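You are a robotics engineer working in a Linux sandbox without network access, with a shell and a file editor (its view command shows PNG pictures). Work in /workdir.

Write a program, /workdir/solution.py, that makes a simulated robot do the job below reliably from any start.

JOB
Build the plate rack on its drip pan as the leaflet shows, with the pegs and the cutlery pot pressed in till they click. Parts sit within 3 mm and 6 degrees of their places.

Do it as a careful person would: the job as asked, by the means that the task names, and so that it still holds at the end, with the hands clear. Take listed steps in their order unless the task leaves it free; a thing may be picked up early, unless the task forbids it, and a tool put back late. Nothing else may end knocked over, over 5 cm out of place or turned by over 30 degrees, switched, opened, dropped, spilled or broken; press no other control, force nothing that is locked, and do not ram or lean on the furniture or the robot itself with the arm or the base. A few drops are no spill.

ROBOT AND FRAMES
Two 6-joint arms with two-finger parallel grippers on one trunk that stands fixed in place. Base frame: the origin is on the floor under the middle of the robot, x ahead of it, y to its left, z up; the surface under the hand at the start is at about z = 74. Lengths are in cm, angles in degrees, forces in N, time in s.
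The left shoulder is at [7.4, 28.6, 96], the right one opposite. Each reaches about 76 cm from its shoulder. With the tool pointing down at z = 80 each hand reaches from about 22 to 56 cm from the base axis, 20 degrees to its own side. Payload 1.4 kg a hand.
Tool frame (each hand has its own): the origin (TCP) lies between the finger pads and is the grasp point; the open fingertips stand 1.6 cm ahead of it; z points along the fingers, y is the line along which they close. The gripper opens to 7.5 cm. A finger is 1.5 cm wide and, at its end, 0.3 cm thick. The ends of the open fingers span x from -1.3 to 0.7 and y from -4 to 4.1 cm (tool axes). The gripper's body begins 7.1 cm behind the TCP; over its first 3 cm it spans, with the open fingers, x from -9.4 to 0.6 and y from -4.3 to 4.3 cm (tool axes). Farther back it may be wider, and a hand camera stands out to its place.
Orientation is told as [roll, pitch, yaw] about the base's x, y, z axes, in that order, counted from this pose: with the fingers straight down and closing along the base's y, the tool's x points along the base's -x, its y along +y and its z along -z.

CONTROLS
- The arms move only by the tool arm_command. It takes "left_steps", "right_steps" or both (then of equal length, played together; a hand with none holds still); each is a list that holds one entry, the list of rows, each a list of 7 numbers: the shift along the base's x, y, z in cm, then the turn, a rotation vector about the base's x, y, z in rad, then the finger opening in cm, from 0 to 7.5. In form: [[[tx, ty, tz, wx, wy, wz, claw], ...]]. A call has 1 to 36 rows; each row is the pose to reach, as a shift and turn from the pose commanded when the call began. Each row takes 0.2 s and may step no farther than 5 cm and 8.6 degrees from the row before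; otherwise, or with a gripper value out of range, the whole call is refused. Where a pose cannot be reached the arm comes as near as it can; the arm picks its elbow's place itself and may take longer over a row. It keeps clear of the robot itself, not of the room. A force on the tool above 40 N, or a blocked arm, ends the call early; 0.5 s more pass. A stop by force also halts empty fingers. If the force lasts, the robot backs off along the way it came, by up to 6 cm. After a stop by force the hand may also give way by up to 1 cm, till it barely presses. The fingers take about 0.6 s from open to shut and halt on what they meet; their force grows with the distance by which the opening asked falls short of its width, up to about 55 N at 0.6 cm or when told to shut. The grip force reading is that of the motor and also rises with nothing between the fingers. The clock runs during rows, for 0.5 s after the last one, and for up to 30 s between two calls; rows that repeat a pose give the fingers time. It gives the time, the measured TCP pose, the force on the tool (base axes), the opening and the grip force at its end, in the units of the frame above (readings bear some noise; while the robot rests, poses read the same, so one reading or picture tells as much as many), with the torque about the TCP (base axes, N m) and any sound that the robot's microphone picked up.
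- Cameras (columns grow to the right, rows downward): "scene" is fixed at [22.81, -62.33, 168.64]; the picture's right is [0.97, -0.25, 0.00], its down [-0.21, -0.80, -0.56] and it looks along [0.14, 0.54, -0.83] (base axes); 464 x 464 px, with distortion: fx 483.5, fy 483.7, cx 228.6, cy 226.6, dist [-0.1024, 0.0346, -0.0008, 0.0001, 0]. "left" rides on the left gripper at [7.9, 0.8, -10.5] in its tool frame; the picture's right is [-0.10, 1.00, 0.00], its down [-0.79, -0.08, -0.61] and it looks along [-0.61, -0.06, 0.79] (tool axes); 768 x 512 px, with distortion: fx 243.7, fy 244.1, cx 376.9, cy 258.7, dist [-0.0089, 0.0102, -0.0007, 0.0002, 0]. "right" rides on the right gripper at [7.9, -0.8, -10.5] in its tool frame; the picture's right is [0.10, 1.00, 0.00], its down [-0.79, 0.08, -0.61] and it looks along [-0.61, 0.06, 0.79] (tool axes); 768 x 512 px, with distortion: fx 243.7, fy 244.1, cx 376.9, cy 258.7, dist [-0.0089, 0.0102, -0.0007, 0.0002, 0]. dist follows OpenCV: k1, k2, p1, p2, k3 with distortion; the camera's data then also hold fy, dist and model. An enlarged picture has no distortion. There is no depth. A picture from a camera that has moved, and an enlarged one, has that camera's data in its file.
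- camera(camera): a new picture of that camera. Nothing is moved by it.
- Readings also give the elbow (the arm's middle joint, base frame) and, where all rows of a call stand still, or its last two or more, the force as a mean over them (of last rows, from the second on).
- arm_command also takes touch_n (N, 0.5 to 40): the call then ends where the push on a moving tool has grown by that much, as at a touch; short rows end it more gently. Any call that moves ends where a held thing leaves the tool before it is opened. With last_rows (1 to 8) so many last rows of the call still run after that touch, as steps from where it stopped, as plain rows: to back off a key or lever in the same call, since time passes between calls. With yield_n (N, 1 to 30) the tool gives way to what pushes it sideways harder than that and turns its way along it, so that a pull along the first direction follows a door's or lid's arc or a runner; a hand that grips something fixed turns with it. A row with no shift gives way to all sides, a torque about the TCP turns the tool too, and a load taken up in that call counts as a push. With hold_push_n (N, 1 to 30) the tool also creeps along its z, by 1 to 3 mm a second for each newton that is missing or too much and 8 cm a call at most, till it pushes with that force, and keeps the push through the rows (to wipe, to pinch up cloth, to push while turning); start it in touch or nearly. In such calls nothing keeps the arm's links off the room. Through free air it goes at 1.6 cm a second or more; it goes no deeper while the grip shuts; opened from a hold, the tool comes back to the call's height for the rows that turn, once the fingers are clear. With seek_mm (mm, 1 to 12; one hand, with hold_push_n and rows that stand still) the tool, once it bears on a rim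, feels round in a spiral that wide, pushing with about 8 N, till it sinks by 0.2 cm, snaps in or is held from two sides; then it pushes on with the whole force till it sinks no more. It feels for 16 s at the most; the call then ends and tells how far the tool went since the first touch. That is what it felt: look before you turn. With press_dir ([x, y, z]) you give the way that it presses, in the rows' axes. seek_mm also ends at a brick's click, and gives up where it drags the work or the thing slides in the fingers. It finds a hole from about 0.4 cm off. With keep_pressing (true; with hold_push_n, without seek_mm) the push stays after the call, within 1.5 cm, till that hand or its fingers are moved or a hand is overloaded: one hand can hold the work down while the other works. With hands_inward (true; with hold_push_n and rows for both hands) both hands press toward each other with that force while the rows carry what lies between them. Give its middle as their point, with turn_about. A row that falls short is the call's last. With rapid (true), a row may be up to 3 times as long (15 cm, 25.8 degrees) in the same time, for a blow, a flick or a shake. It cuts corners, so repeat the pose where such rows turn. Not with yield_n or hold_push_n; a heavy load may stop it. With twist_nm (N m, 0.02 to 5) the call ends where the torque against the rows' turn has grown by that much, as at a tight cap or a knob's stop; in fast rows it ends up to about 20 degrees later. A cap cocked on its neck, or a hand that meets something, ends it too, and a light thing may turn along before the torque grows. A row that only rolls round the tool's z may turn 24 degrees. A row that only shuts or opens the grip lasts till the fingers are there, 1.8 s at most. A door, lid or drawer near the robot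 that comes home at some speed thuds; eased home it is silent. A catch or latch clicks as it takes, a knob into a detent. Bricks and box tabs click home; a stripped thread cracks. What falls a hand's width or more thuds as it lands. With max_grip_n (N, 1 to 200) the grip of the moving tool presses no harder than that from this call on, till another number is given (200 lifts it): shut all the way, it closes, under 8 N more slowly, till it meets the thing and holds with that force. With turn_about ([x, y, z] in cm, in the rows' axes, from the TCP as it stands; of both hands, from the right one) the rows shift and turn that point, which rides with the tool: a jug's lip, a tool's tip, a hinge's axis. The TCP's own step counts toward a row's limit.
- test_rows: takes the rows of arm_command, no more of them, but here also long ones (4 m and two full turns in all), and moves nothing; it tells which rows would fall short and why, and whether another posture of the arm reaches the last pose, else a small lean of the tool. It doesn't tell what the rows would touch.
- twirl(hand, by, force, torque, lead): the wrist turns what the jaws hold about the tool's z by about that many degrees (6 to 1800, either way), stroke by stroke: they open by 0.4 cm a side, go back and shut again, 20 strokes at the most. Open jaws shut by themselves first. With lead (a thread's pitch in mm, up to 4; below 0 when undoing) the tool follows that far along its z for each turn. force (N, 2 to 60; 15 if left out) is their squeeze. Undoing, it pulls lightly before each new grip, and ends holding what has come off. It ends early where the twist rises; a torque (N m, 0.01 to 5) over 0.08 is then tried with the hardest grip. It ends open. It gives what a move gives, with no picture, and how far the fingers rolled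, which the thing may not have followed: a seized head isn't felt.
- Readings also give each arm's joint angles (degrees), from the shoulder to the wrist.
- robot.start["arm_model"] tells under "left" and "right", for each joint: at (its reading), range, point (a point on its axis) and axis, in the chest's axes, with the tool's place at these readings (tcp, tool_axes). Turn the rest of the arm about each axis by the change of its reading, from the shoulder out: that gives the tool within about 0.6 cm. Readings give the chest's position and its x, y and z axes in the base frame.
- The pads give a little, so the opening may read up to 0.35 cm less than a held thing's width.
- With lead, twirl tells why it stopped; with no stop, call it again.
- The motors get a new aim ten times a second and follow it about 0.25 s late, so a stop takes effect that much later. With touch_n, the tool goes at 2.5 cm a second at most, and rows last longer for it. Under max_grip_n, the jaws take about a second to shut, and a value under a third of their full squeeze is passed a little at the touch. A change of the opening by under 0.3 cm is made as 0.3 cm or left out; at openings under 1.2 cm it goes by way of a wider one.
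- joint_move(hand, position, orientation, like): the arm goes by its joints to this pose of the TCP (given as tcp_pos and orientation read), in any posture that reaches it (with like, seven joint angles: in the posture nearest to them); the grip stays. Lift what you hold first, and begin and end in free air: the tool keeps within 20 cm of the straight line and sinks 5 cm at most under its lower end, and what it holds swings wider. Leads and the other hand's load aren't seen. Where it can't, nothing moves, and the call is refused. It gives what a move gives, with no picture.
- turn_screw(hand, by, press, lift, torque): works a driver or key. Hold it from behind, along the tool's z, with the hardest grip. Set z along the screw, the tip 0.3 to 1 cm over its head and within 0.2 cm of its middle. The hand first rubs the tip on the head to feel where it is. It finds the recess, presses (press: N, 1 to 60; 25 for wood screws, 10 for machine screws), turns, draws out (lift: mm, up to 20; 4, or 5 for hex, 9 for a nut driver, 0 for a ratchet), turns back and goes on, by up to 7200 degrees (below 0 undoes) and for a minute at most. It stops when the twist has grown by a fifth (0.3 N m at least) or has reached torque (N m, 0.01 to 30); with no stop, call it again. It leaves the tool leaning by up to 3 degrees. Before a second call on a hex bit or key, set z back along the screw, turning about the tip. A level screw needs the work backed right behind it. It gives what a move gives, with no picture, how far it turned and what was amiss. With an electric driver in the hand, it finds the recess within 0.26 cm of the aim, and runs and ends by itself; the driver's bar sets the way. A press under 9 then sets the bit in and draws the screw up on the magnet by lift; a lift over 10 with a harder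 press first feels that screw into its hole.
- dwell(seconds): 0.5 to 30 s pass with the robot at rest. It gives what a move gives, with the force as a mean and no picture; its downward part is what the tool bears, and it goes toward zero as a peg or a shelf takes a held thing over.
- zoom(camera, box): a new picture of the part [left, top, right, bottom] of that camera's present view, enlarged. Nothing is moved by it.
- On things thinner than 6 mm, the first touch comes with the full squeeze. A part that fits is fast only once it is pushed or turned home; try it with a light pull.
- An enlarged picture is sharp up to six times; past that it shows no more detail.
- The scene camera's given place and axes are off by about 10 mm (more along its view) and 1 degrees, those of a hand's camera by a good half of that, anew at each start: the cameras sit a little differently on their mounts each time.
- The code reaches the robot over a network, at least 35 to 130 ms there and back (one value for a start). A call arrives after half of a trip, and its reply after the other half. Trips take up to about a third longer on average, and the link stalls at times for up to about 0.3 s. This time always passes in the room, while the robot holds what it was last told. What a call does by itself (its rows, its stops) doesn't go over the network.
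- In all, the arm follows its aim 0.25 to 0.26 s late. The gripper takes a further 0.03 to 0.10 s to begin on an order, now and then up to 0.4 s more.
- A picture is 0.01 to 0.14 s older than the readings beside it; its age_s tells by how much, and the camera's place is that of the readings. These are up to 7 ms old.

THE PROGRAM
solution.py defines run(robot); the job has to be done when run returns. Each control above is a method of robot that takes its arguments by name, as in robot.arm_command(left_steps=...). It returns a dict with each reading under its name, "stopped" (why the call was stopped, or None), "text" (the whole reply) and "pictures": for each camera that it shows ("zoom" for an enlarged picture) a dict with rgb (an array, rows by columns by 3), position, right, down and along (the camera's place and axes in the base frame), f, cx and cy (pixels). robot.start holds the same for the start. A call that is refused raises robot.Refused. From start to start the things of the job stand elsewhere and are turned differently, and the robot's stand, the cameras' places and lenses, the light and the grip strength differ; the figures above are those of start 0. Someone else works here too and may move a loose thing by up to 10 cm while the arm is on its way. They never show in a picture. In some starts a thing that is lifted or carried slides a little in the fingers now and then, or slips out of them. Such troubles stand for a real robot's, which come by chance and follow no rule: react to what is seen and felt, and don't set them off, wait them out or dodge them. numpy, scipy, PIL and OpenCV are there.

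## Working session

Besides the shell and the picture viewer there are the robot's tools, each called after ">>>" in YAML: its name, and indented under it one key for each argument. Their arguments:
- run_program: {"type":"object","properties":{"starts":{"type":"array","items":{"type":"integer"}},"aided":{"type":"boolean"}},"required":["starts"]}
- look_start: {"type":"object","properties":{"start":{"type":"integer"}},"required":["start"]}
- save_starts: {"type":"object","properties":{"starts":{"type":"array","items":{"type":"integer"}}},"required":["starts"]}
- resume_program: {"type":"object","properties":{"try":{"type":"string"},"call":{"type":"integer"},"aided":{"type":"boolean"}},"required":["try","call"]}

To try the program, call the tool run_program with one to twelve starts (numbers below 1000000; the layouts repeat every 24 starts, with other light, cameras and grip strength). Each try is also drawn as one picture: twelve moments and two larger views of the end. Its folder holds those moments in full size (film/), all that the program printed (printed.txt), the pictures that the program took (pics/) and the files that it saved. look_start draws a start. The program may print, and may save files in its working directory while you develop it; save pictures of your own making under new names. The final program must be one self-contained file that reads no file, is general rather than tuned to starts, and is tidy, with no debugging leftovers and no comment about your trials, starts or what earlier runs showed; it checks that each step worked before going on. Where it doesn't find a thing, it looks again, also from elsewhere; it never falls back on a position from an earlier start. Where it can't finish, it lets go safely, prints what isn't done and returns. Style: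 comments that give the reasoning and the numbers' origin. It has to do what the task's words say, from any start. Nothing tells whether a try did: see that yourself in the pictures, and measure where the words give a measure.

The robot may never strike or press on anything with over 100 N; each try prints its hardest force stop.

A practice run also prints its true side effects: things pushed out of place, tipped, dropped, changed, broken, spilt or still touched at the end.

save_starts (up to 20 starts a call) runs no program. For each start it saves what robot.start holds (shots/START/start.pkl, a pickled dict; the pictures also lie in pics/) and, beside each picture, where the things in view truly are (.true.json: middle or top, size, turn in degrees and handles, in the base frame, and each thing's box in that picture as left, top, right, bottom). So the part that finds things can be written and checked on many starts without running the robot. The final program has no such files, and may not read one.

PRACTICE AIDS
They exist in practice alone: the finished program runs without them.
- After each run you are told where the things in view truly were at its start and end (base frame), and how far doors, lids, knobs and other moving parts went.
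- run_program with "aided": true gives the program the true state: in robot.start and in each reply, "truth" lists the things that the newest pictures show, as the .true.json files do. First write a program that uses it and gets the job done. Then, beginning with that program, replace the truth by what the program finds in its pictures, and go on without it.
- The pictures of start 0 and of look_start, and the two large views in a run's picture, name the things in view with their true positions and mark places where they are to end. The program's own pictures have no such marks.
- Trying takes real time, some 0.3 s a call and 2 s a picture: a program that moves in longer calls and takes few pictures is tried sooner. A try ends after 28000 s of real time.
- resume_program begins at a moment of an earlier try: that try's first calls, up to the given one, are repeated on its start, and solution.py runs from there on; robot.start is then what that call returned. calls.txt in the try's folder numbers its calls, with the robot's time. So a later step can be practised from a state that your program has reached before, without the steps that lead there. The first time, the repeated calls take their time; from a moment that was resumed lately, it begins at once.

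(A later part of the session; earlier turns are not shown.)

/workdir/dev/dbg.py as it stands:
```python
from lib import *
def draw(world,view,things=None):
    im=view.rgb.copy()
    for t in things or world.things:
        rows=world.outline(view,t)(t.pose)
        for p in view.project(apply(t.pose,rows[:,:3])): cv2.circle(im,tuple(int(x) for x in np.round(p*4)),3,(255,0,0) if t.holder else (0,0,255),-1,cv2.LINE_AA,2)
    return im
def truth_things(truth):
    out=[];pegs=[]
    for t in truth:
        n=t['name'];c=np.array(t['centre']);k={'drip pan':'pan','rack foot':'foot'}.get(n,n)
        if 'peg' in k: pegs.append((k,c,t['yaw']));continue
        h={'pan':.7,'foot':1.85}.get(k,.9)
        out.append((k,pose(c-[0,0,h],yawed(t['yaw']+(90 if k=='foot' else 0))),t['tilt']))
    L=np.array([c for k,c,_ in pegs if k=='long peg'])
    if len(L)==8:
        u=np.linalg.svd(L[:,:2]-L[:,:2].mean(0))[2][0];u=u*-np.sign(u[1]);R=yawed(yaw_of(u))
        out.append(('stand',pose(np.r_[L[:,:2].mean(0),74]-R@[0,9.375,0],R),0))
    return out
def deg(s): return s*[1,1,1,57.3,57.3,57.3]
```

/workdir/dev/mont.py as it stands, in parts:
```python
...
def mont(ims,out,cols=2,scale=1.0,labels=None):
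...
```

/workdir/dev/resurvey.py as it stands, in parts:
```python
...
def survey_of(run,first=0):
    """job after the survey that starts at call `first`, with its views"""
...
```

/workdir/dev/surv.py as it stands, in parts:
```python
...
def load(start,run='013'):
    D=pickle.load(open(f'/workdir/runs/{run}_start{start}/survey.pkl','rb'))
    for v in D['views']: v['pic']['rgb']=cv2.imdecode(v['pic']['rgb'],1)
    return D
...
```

View /workdir/tmp/scenes.png

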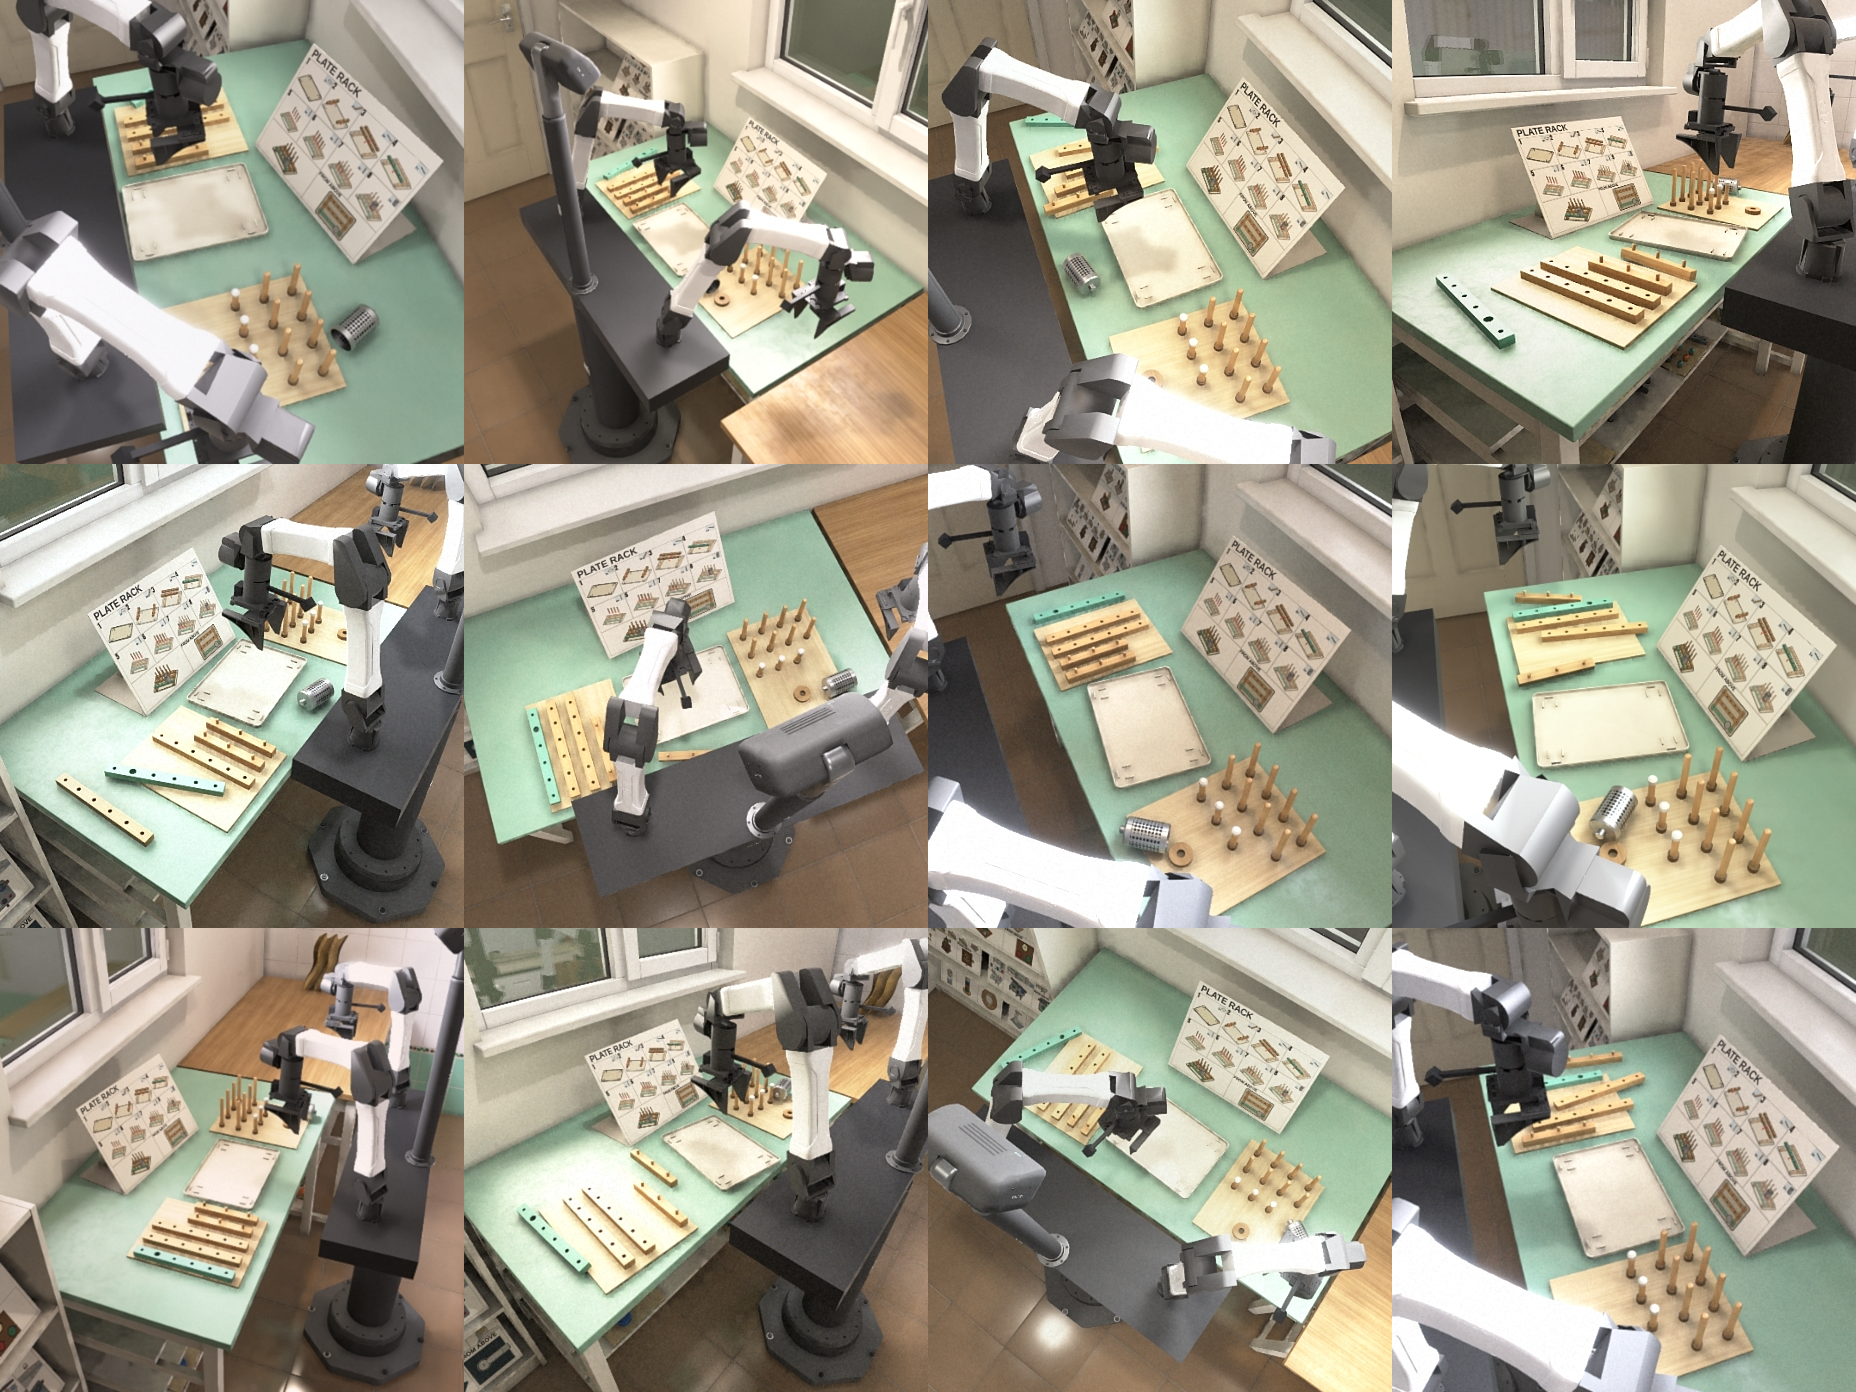

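```bash
cd /workdir; cat > tmp/drops.py <<'E'
import pickle,glob,numpy as np
for d in sorted(glob.glob('runs/0[12]*_start*')):
    try: C=pickle.load(open(d+'/calls.pkl','rb'))
    except Exception: continue
    for n,(name,k,o) in enumerate(C,1):
        if o.get('stopped') and 'left the tool' in o['stopped']:
            side='left' if 'left_steps' in k else 'right'
            prev=[c[2] for c in C[:n-1] if c[0]=='arm_command'][-1]
            rows=np.array(k[side+'_steps'][0])
            print(d[5:],n,side,o['stopped'][:18],'of',len(rows),'from',prev[side+'_tcp_pos'],'at',o[side+'_tcp_pos'],'goal',(np.array(prev[side+'_tcp_pos'])+rows[-1,:3]).round(1),'w',prev[side+'_grip_width'],[l for l in o['text'].split('\n') if 'heard' in l])
E
python tmp/drops.py; dev/lg 023_start50 787 800
```

```text
016_start8 148 left stopped in row 1 ( of 20 from [49.34, 42.98, 79.61] at [49.38, 43.0, 79.82] goal [30.9  4.2 99.8] w 2.82 []
023_start30 147 left stopped in row 7 ( of 18 from [50.29, 43.8, 80.17] at [50.67, 28.11, 88.96] goal [49.1  5.5 86.2] w 2.72 []
023_start33 200 right stopped in row 6 ( of 21 from [58.15, -21.05, 87.33] at [55.69, -21.55, 99.54] goal [46.6 20.  94.6] w 1.14 []
023_start34 105 left stopped in row 4 ( of 16 from [35.44, 17.72, 79.82] at [37.75, 10.85, 83.73] goal [ 38.6 -16.   84. ] w 2.32 []
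023_start50 72 left stopped in row 5 ( of 17 from [34.96, 36.22, 79.78] at [39.29, 27.57, 84.57] goal [45.  -1.  83.9] w 2.33 []
023_start50 797 right stopped in row 7 ( of 11 from [24.47, 6.49, 80.27] at [34.58, 1.78, 94.13] goal [ 37.9  -4.3 102.7] w 5.72 []
[787] t1009 fetch pot in hole 4 of the front rail
[787] t1009 choose pot in hole 4 of the front rail
   choose -> (right pot [0.  0.  2.2]z[0.97 0.   0.26])  
[787] t1009 pick right pot [0.  0.  2.2]z[0.97 0.   0.26]
  [790] look r RK+76/77:0.18 gr+81/74:0.05 pl+77/82:0.02 pl+79/79:0.03 fo+47/47:0.04 pa+75/79:0.02 po+64/35:0.04
  [792] look r RK+79/78:0.12 pa+79/79:0.04 po+61/33:0.07
  [793] steer [-0.08  0.08  0.3 ] -> [-0.1   0.04  0.06] F [0.2 1.  1.1] play 0.14
  [796] look r RK+76/77:0.09 gr+82/82:0.00 pa+75/79:0.02 po*+64/54:0.24
   pick -> None inhand [-0.15 -0.01 -0.07 -0.61  0.19  0.11] w 5.72 
[796] t1024 pass_over pot [ 38.  -4. 102.]z[ 0.52  0.74 -0.42] [0.  0.  6.6]z[-0.04 -0.25 -0.97]
  [797] STOP/SOUND stopped in row 7 (right hand): the held thing left the tool; the commanded pose is now the measured one []
[797] t1028 recover the right arm stopped: stopped in row 7 (right hand): the held thing left the tool; the commanded pose is now the measured one
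[797] t1028 lose pot
  [798] STOP/SOUND None ['heard: thud, thud']
[798] t1029 survey
```

```bash
cd /workdir; grep -n "survey\|find \|lose\|STOP" runs/023_start33/log.txt | sed -n 1,60p | cut -c1-170; cat runs/023_start33/printed.txt | cut -c1-200
```

```text
1:[0] t0 survey
22:   survey -> ..  
23:  find pan True [42.9 13.3 74. ]z[ 0. -0.  1.] yaw 167 cpu 7
24:  find stand True [ 45.3 -17.9  74. ]z[-0.  0.  1.] yaw -93 cpu 12
25:  find green rail True [51.2 65.9 74.6]z[0.02 0.17 0.99] yaw -0 cpu 7
26:  find plain rail True [45.  57.6 74.9]z[ 0.   -0.01  1.  ] yaw 174 cpu 7
27:  find plain rail True [44.5 52.1 74.9]z[ 0. -0.  1.] yaw 174 cpu 7
28:  find foot True [51.4 32.8 73.9]z[ 0.   -0.01  1.  ] yaw 174 cpu 8
29:  find foot True [39.5 41.8 74.6]z[ 0.   -0.01  1.  ] yaw 174 cpu 7
30:  find pot True [ 44.5 -24.   77.7]z[ 0.2  -0.98  0.  ] yaw -68 cpu 2
196:  [187] STOP/SOUND None ['heard: snap']
213:  [200] STOP/SOUND stopped in row 6 (right hand): the held thing left the tool; the commanded pose is now the measured one []
215:[200] t292 lose long peg
216:[201] t293 survey
235:   survey -> ..  cpu 7
236:  find long peg True [67.2 17.5 75.6]z[0.3  0.95 0.08] yaw 71 cpu 5
270:  [270] STOP/SOUND None ['heard: snap']
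333:  [322] STOP/SOUND None ['heard: snap']
386:  [370] STOP/SOUND None ['heard: snap']
429:  [408] STOP/SOUND None ['heard: snap']
475:  [449] STOP/SOUND None ['heard: snap']
511:  [480] STOP/SOUND None ['heard: snap']
long peg in hole 3 of the back rail: the right arm stopped: stopped in row 6 (right hand): the held thing left the tool; the commanded pose is now the measured one
long peg in hole 1 of the middle rail: no hand can bring a long peg to its place
long peg in hole 1 of the middle rail: no hand can bring a long peg to its place
long peg in hole 1 of the middle rail: no hand can bring a long peg to its place
long peg in hole 1 of the middle rail: no hand can bring a long peg to its place
long peg in hole 1 of the middle rail: no hand can bring a long peg to its place
long peg in hole 1 of the middle rail: no hand can bring a long peg to its place
long peg in hole 1 of the middle rail: no hand can bring a long peg to its place
Not done: long peg in hole 1 of the middle rail, short peg in hole 3 of the front rail, short peg in hole 2 of the front rail, short peg in hole 1 of the front rail, pot in hole 4 of the front rail
end 486 calls 690 s 27 min
```

```bash
cd /workdir; cat > tmp/raw.py <<'E'
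import sys;sys.path.insert(0,'/workdir/dev')
from resurvey import *
job,views,truth=survey_of(sys.argv[1],int(sys.argv[2]))
sel=[v for v in views if v.arm.side[0] in sys.argv[3]]
mont([v.rgb for v in sel],'/workdir/tmp/a.png',3,float(sys.argv[4]) if len(sys.argv)>4 else .7,[v.n for v in sel])
print(views[0].rgb.shape)
for t in truth: print(t['name'],t['centre'],t['yaw'],t['tilt'])
E
python tmp/raw.py 023_start33 201 r .8
```

```text
(512, 768, 3)
drip pan [42.7, 13.4, 74.7] -12.0 0
rack foot [31.1, 15.9, 76.2] 168.0 0
rack foot [54.5, 10.8, 76.2] 168.0 0
plain rail [44.3, 20.0, 77.5] -13.0 0
plain rail [42.8, 13.4, 77.5] -12.0 0
green rail [41.4, 6.7, 77.5] -12.0 0
long peg [58.5, -9.0, 80.7] -92.0 0
long peg [58.3, -15.0, 80.7] -92.0 0
long peg [52.2, -23.2, 77.8] -85.0 63
long peg [57.8, -27.0, 80.7] -92.0 0
long peg [51.6, 18.4, 83.1] -62.0 0
long peg [52.1, -14.8, 80.7] -92.0 0
long peg [51.9, -20.8, 80.7] -92.0 0
long peg [51.6, -26.8, 80.7] -92.0 0
short peg [46.0, -8.6, 78.7] -92.0 0
short peg [45.8, -14.6, 78.7] -92.0 0
```

View /workdir/tmp/a.png

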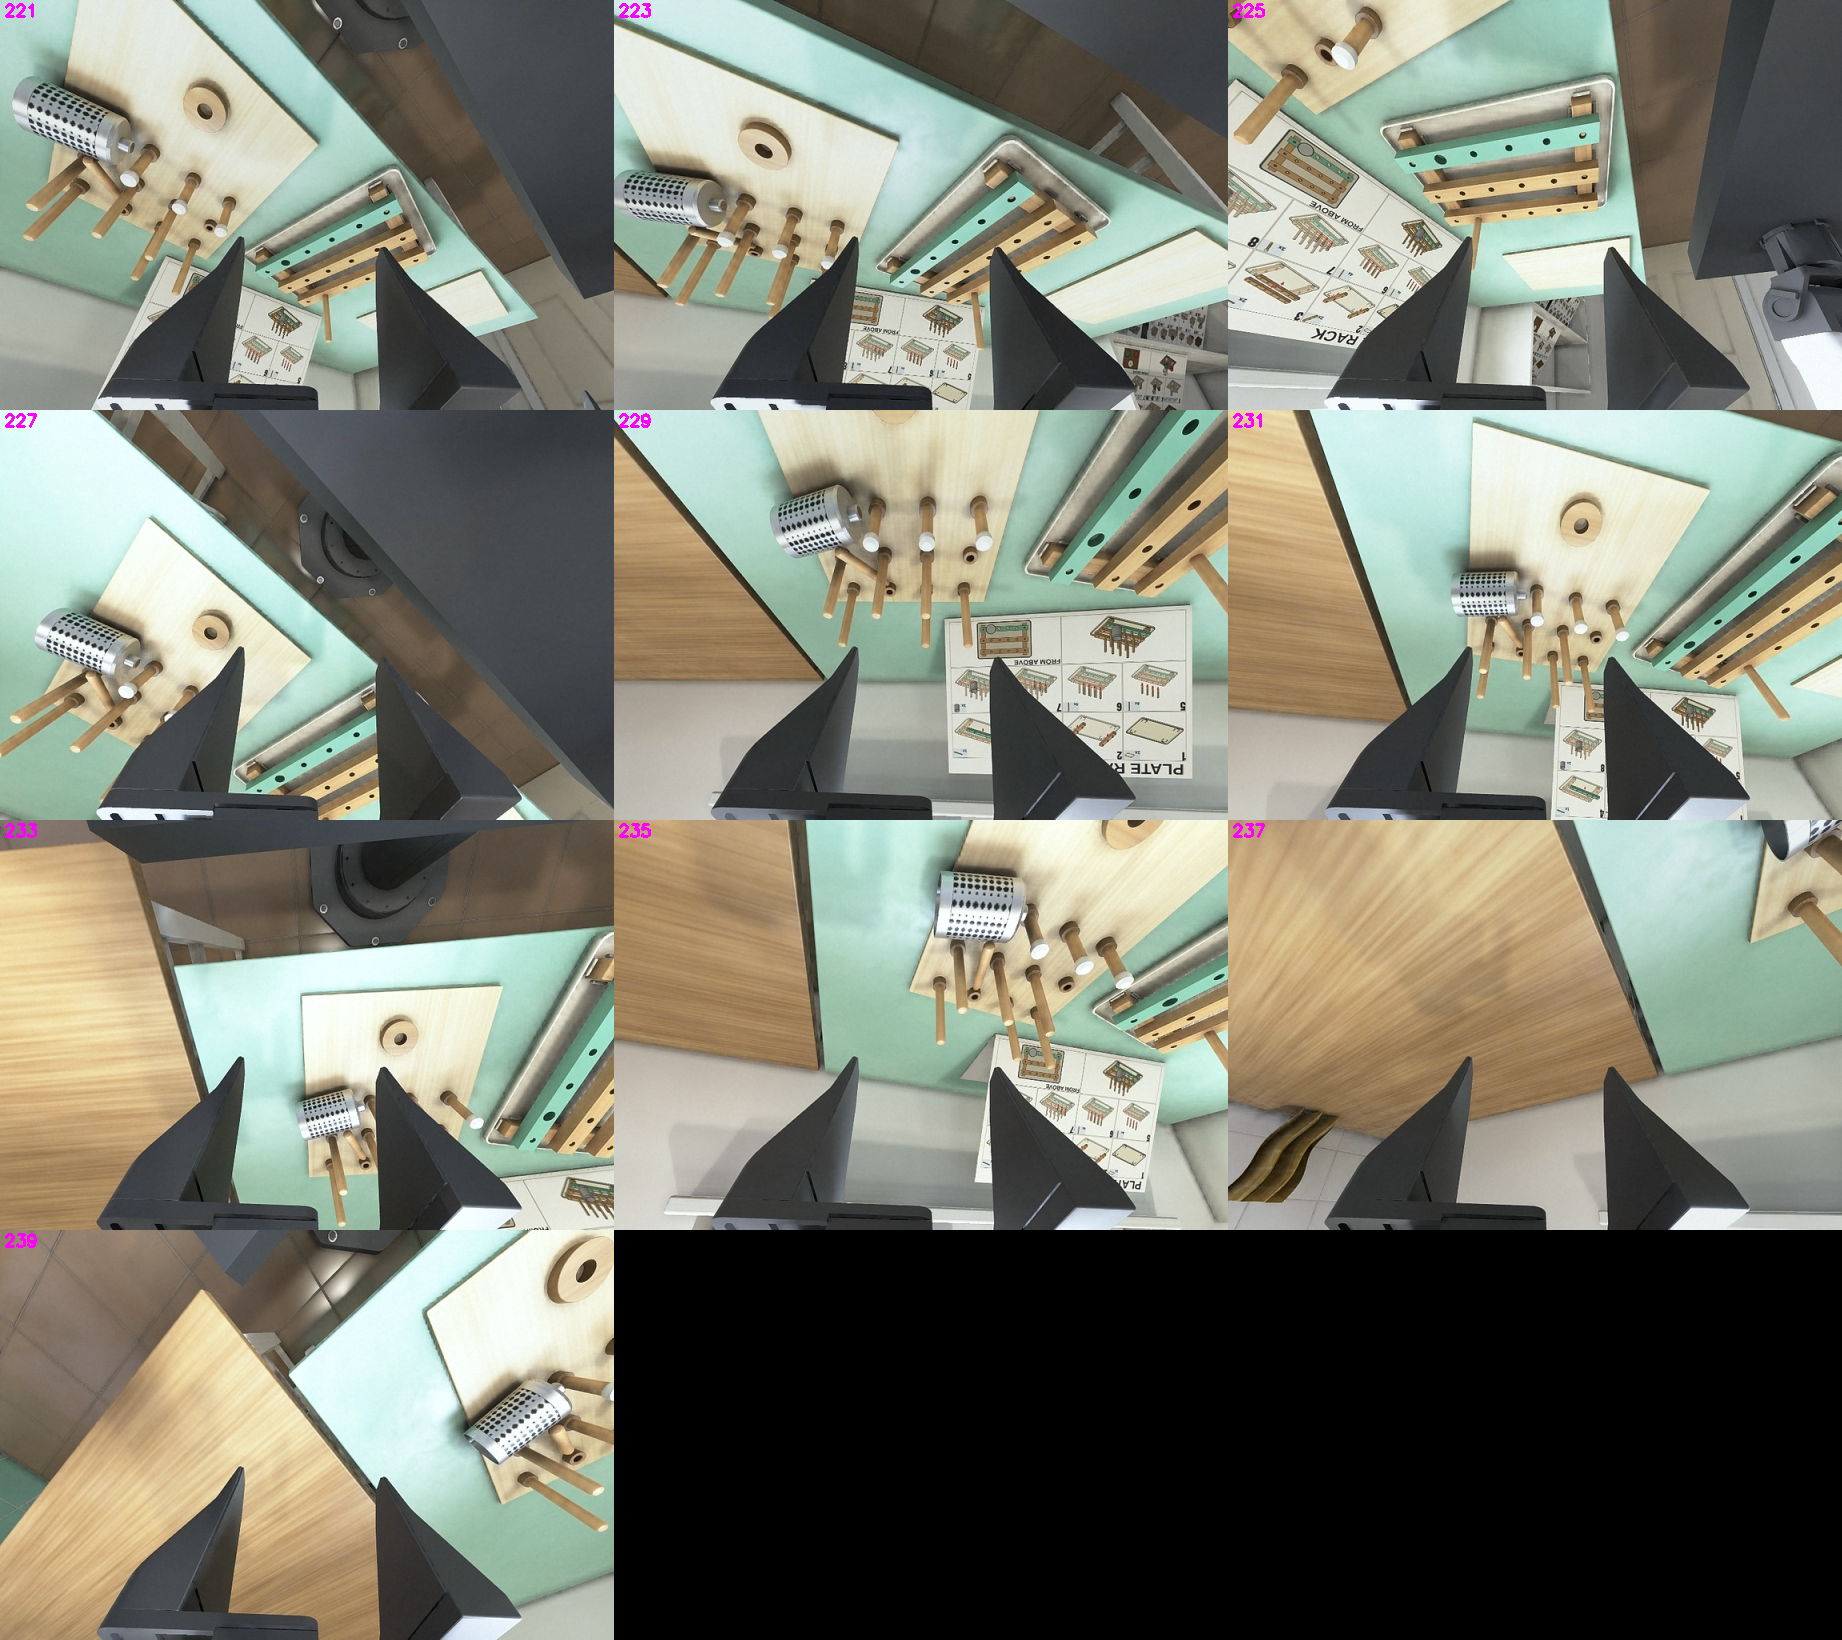

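```bash
cd /workdir; grep -n "survey\|find \|lose\|STOP" runs/023_start28/log.txt | sed -n 1,40p | cut -c1-170; cat runs/023_start28/printed.txt | cut -c1-200; ls runs/023_start28/snap
```

```text
1:[0] t0 survey
22:   survey -> ..  
23:  find pan True [44.7 15.4 74. ]z[0. 0. 1.] yaw 95 cpu 7
24:  find stand True [ 41.5 -17.3  74. ]z[-0.  0.  1.] yaw -85 cpu 15
25:  find green rail True [41.2 56.9 74.9]z[ 0.02 -0.03  1.  ] yaw 22 cpu 7
26:  find plain rail True [47.8 70.2 74.1]z[ 0.   -0.02  1.  ] yaw 178 cpu 7
27:  find plain rail True [38.1 46.9 74.9]z[ 0.01 -0.01  1.  ] yaw 1 cpu 6
28:  find foot True [34.2 41.6 74.5]z[-0.01 -0.01  1.  ] yaw 0 cpu 7
29:  find foot True [34.2 36.3 74.7]z[ 0.   -0.01  1.  ] yaw 1 cpu 7
30:  find pot True [26.9 17.2 76.9]z[-0.27 -0.96 -0.  ] yaw 68 cpu 3
70:[68] t109 lose foot
71:[69] t111 survey
88:   survey -> ..  
89:  find foot True [56.6  9.3 74. ]z[0.76 0.   0.65] yaw 92 cpu 7
right foot: the foot lies otherwise than it seemed
right foot: the foot did not show where expected
right foot: no hand can bring a foot to its place
right foot: no hand can bring a foot to its place
right foot: no hand can bring a foot to its place
right foot: no hand can bring a foot to its place
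right foot: no hand can bring a foot to its place
Not done: right foot, back rail, middle rail, front rail, long peg in hole 1 of the back rail, long peg in hole 2 of the back rail, long peg in hole 3 of the back rail, long peg in hole 4 of the back 
end 103 calls 167 s 10 min
0000_survey.pkl
0041_fetch.pkl
0041_secure_pot.pkl
0050_fit.pkl
0062_fetch.pkl
0064_recover.pkl
0065_fetch.pkl
0068_recover.pkl
0069_survey.pkl
0102_fetch.pkl
0102_recover.pkl
```

```bash
cd /workdir; python tmp/raw.py 023_start28 69 l .8; dev/lg 023_start28 60 70
```

```text
(512, 768, 3)
drip pan [44.7, 15.5, 74.7] -85.0 0
rack foot [43.6, 27.5, 76.2] -85.0 0
rack foot [43.1, 43.5, 76.6] -90.0 0
plain rail [37.9, 46.9, 75.7] 1.0 0
plain rail [47.8, 70.3, 74.9] -2.0 0
green rail [41.2, 56.9, 75.7] 22.0 0
long peg [53.0, -7.4, 80.7] -85.0 0
long peg [53.5, -13.4, 80.7] -85.0 0
long peg [54.0, -19.4, 80.7] -85.0 0
long peg [54.5, -25.3, 80.7] -85.0 0
long peg [46.8, -7.9, 80.7] -85.0 0
long peg [47.3, -13.9, 80.7] -85.0 0
long peg [47.8, -19.9, 80.7] -85.0 0
long peg [48.3, -25.8, 80.7] -85.0 0
short peg [40.5, -8.4, 78.7] -85.0 0
short peg [41.0, -14.4, 78.7] -85.0 0
  [62] look l pa+62/79:0.14 st+81/81:0.04 pl+86/82:0.02 fo+65/63:0.05 fo+78/72:0.04
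   accept -> None [[-0.02, 0.02, 0.02], [-0.02, 0.09, 0.01]] tilt 0.0 F  
   fit -> None [[-0.02, 0.02, 0.02], [-0.02, 0.09, 0.01]] tilt 0.0 F  
[62] t100 fetch right foot
[62] t100 choose right foot
   choose -> (left foot [0.  0.  2.2]z[ 0.17  0.   -0.98])  
[62] t100 pick left foot [0.  0.  2.2]z[ 0.17  0.   -0.98]
  [64] look l RK+54/57:0.13 fo+71/72:0.07 pa+57/62:0.03 gr+81/83:0.01 pl+86/85:0.02 pl+81/86:0.01 fo+43/46:1.31
  SWAPPED foot [40.9 42.9 74.7]z[ 0.   -0.02  1.  ]
[64] t103 recover the foot lies otherwise than it seemed
[65] t105 fetch right foot
[65] t105 choose right foot
   choose -> (left foot [0.  0.2 4.1]z[ 0.    0.09 -1.  ])  
[65] t105 pick left foot [0.  0.2 4.1]z[ 0.    0.09 -1.  ]
  [67] look l gr+85/87:0.17 pl+72/87:0.03 fo-54/24:0.62
  [68] look l gr+85/87:0.08 pl+74/87:0.04 fo-52/21:0.62
[68] t109 recover the foot did not show where expected
[68] t109 lose foot
[69] t111 survey
```

View /workdir/tmp/a.png

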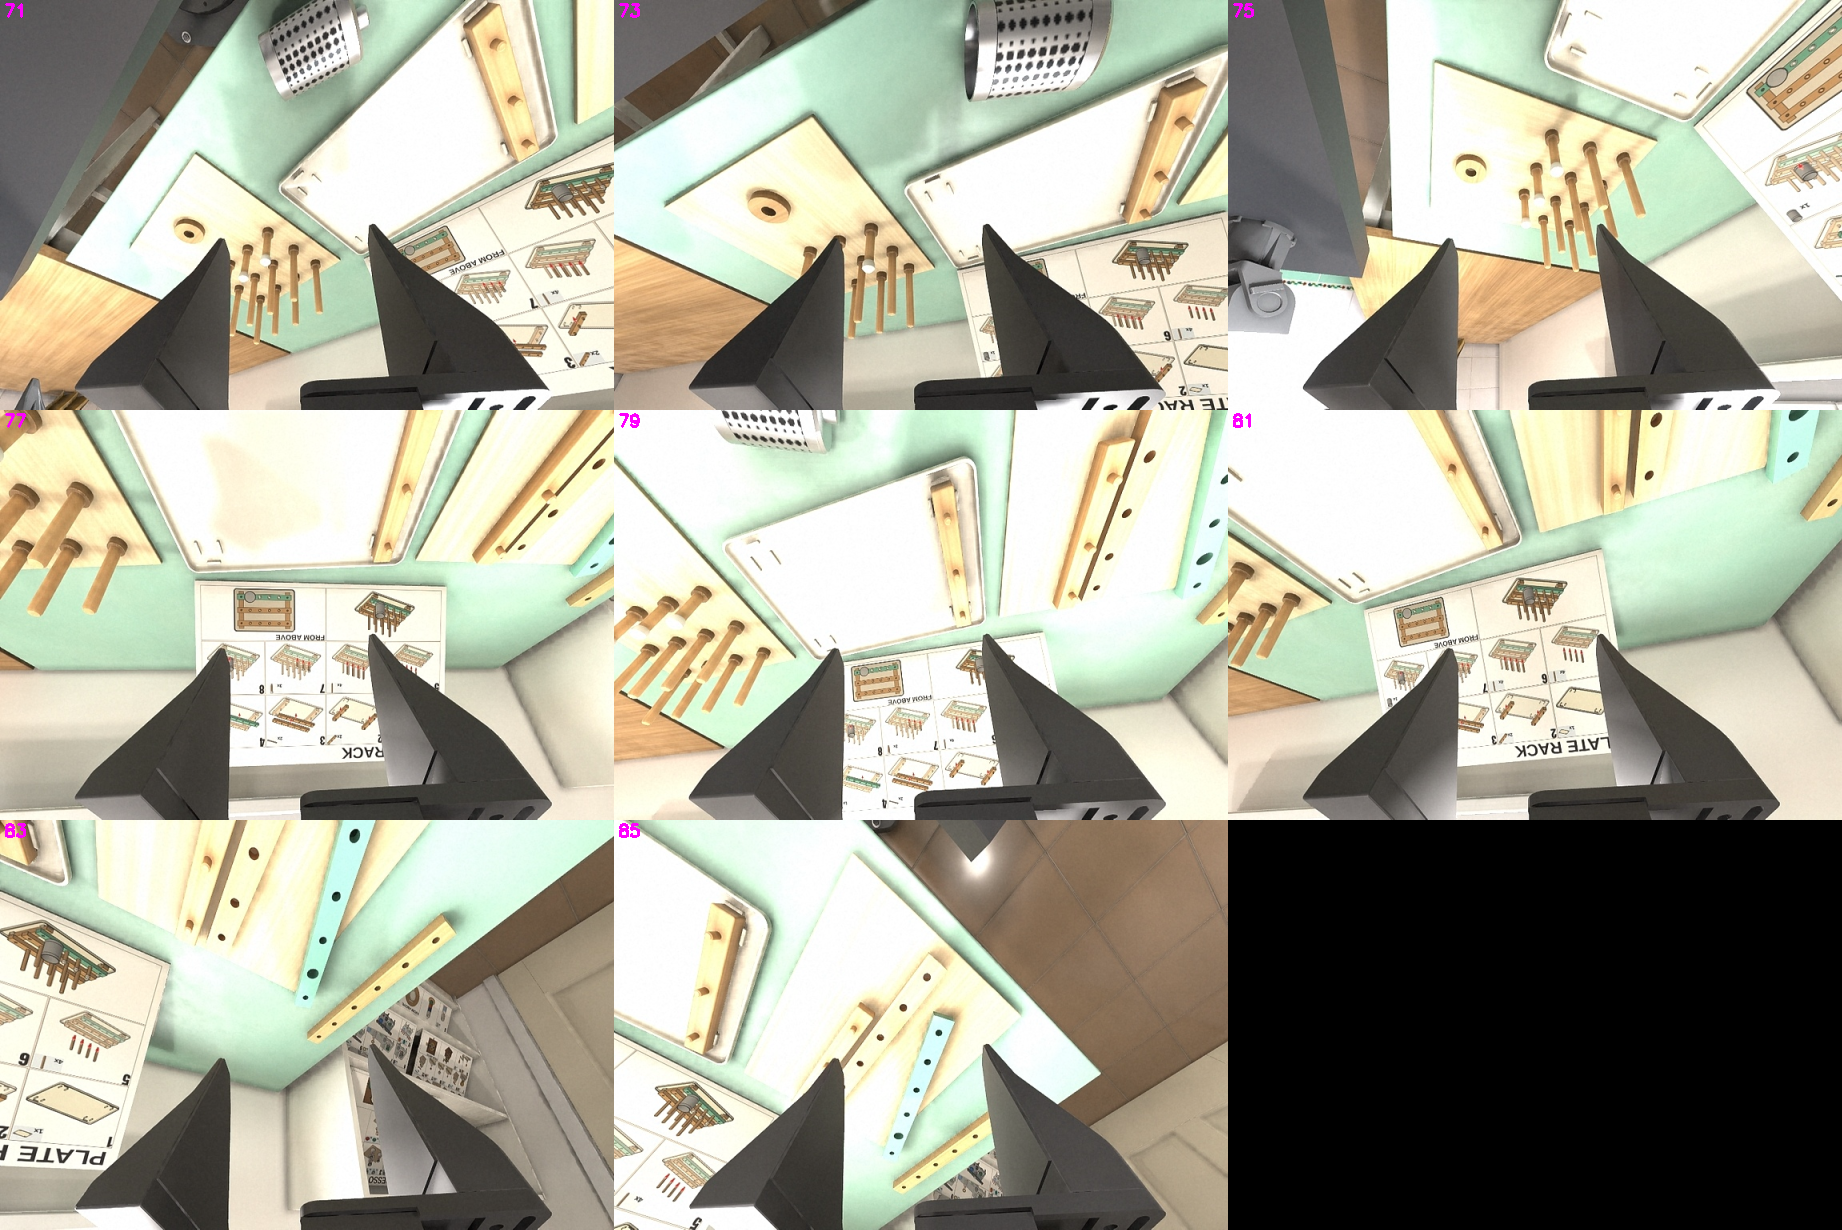

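```bash
cd /workdir; cat > tmp/tint.py <<'E'
import sys;sys.path.insert(0,'/workdir/dev')
from resurvey import *
ims=[];names=[]
for run,first,ns in (('023_start33',201,(221,229)),('023_start28',69,(73,79)),('023_start25',0,None),('023_start31',0,None),('023_start35',0,None),('023_start34',0,None)):
    job,views,truth=survey_of(run,first)
    sel=[v for v in views if v.n in ns] if ns else [views[4],[v for v in views if v.arm.side=='right'][4]]
    for v in sel:
        o=(v.lab[...,1]*.34+v.lab[...,2]*.94)/1.5
        ims+=[v.rgb,cv2.applyColorMap(np.uint8(np.clip(o*5,0,255)),cv2.COLORMAP_TURBO)[:,:,::-1]];names+=[run[-2:]]*2
mont(ims,'/workdir/tmp/a.png',4,.6,names)
E
python tmp/tint.py
```

```text
(no output)
```

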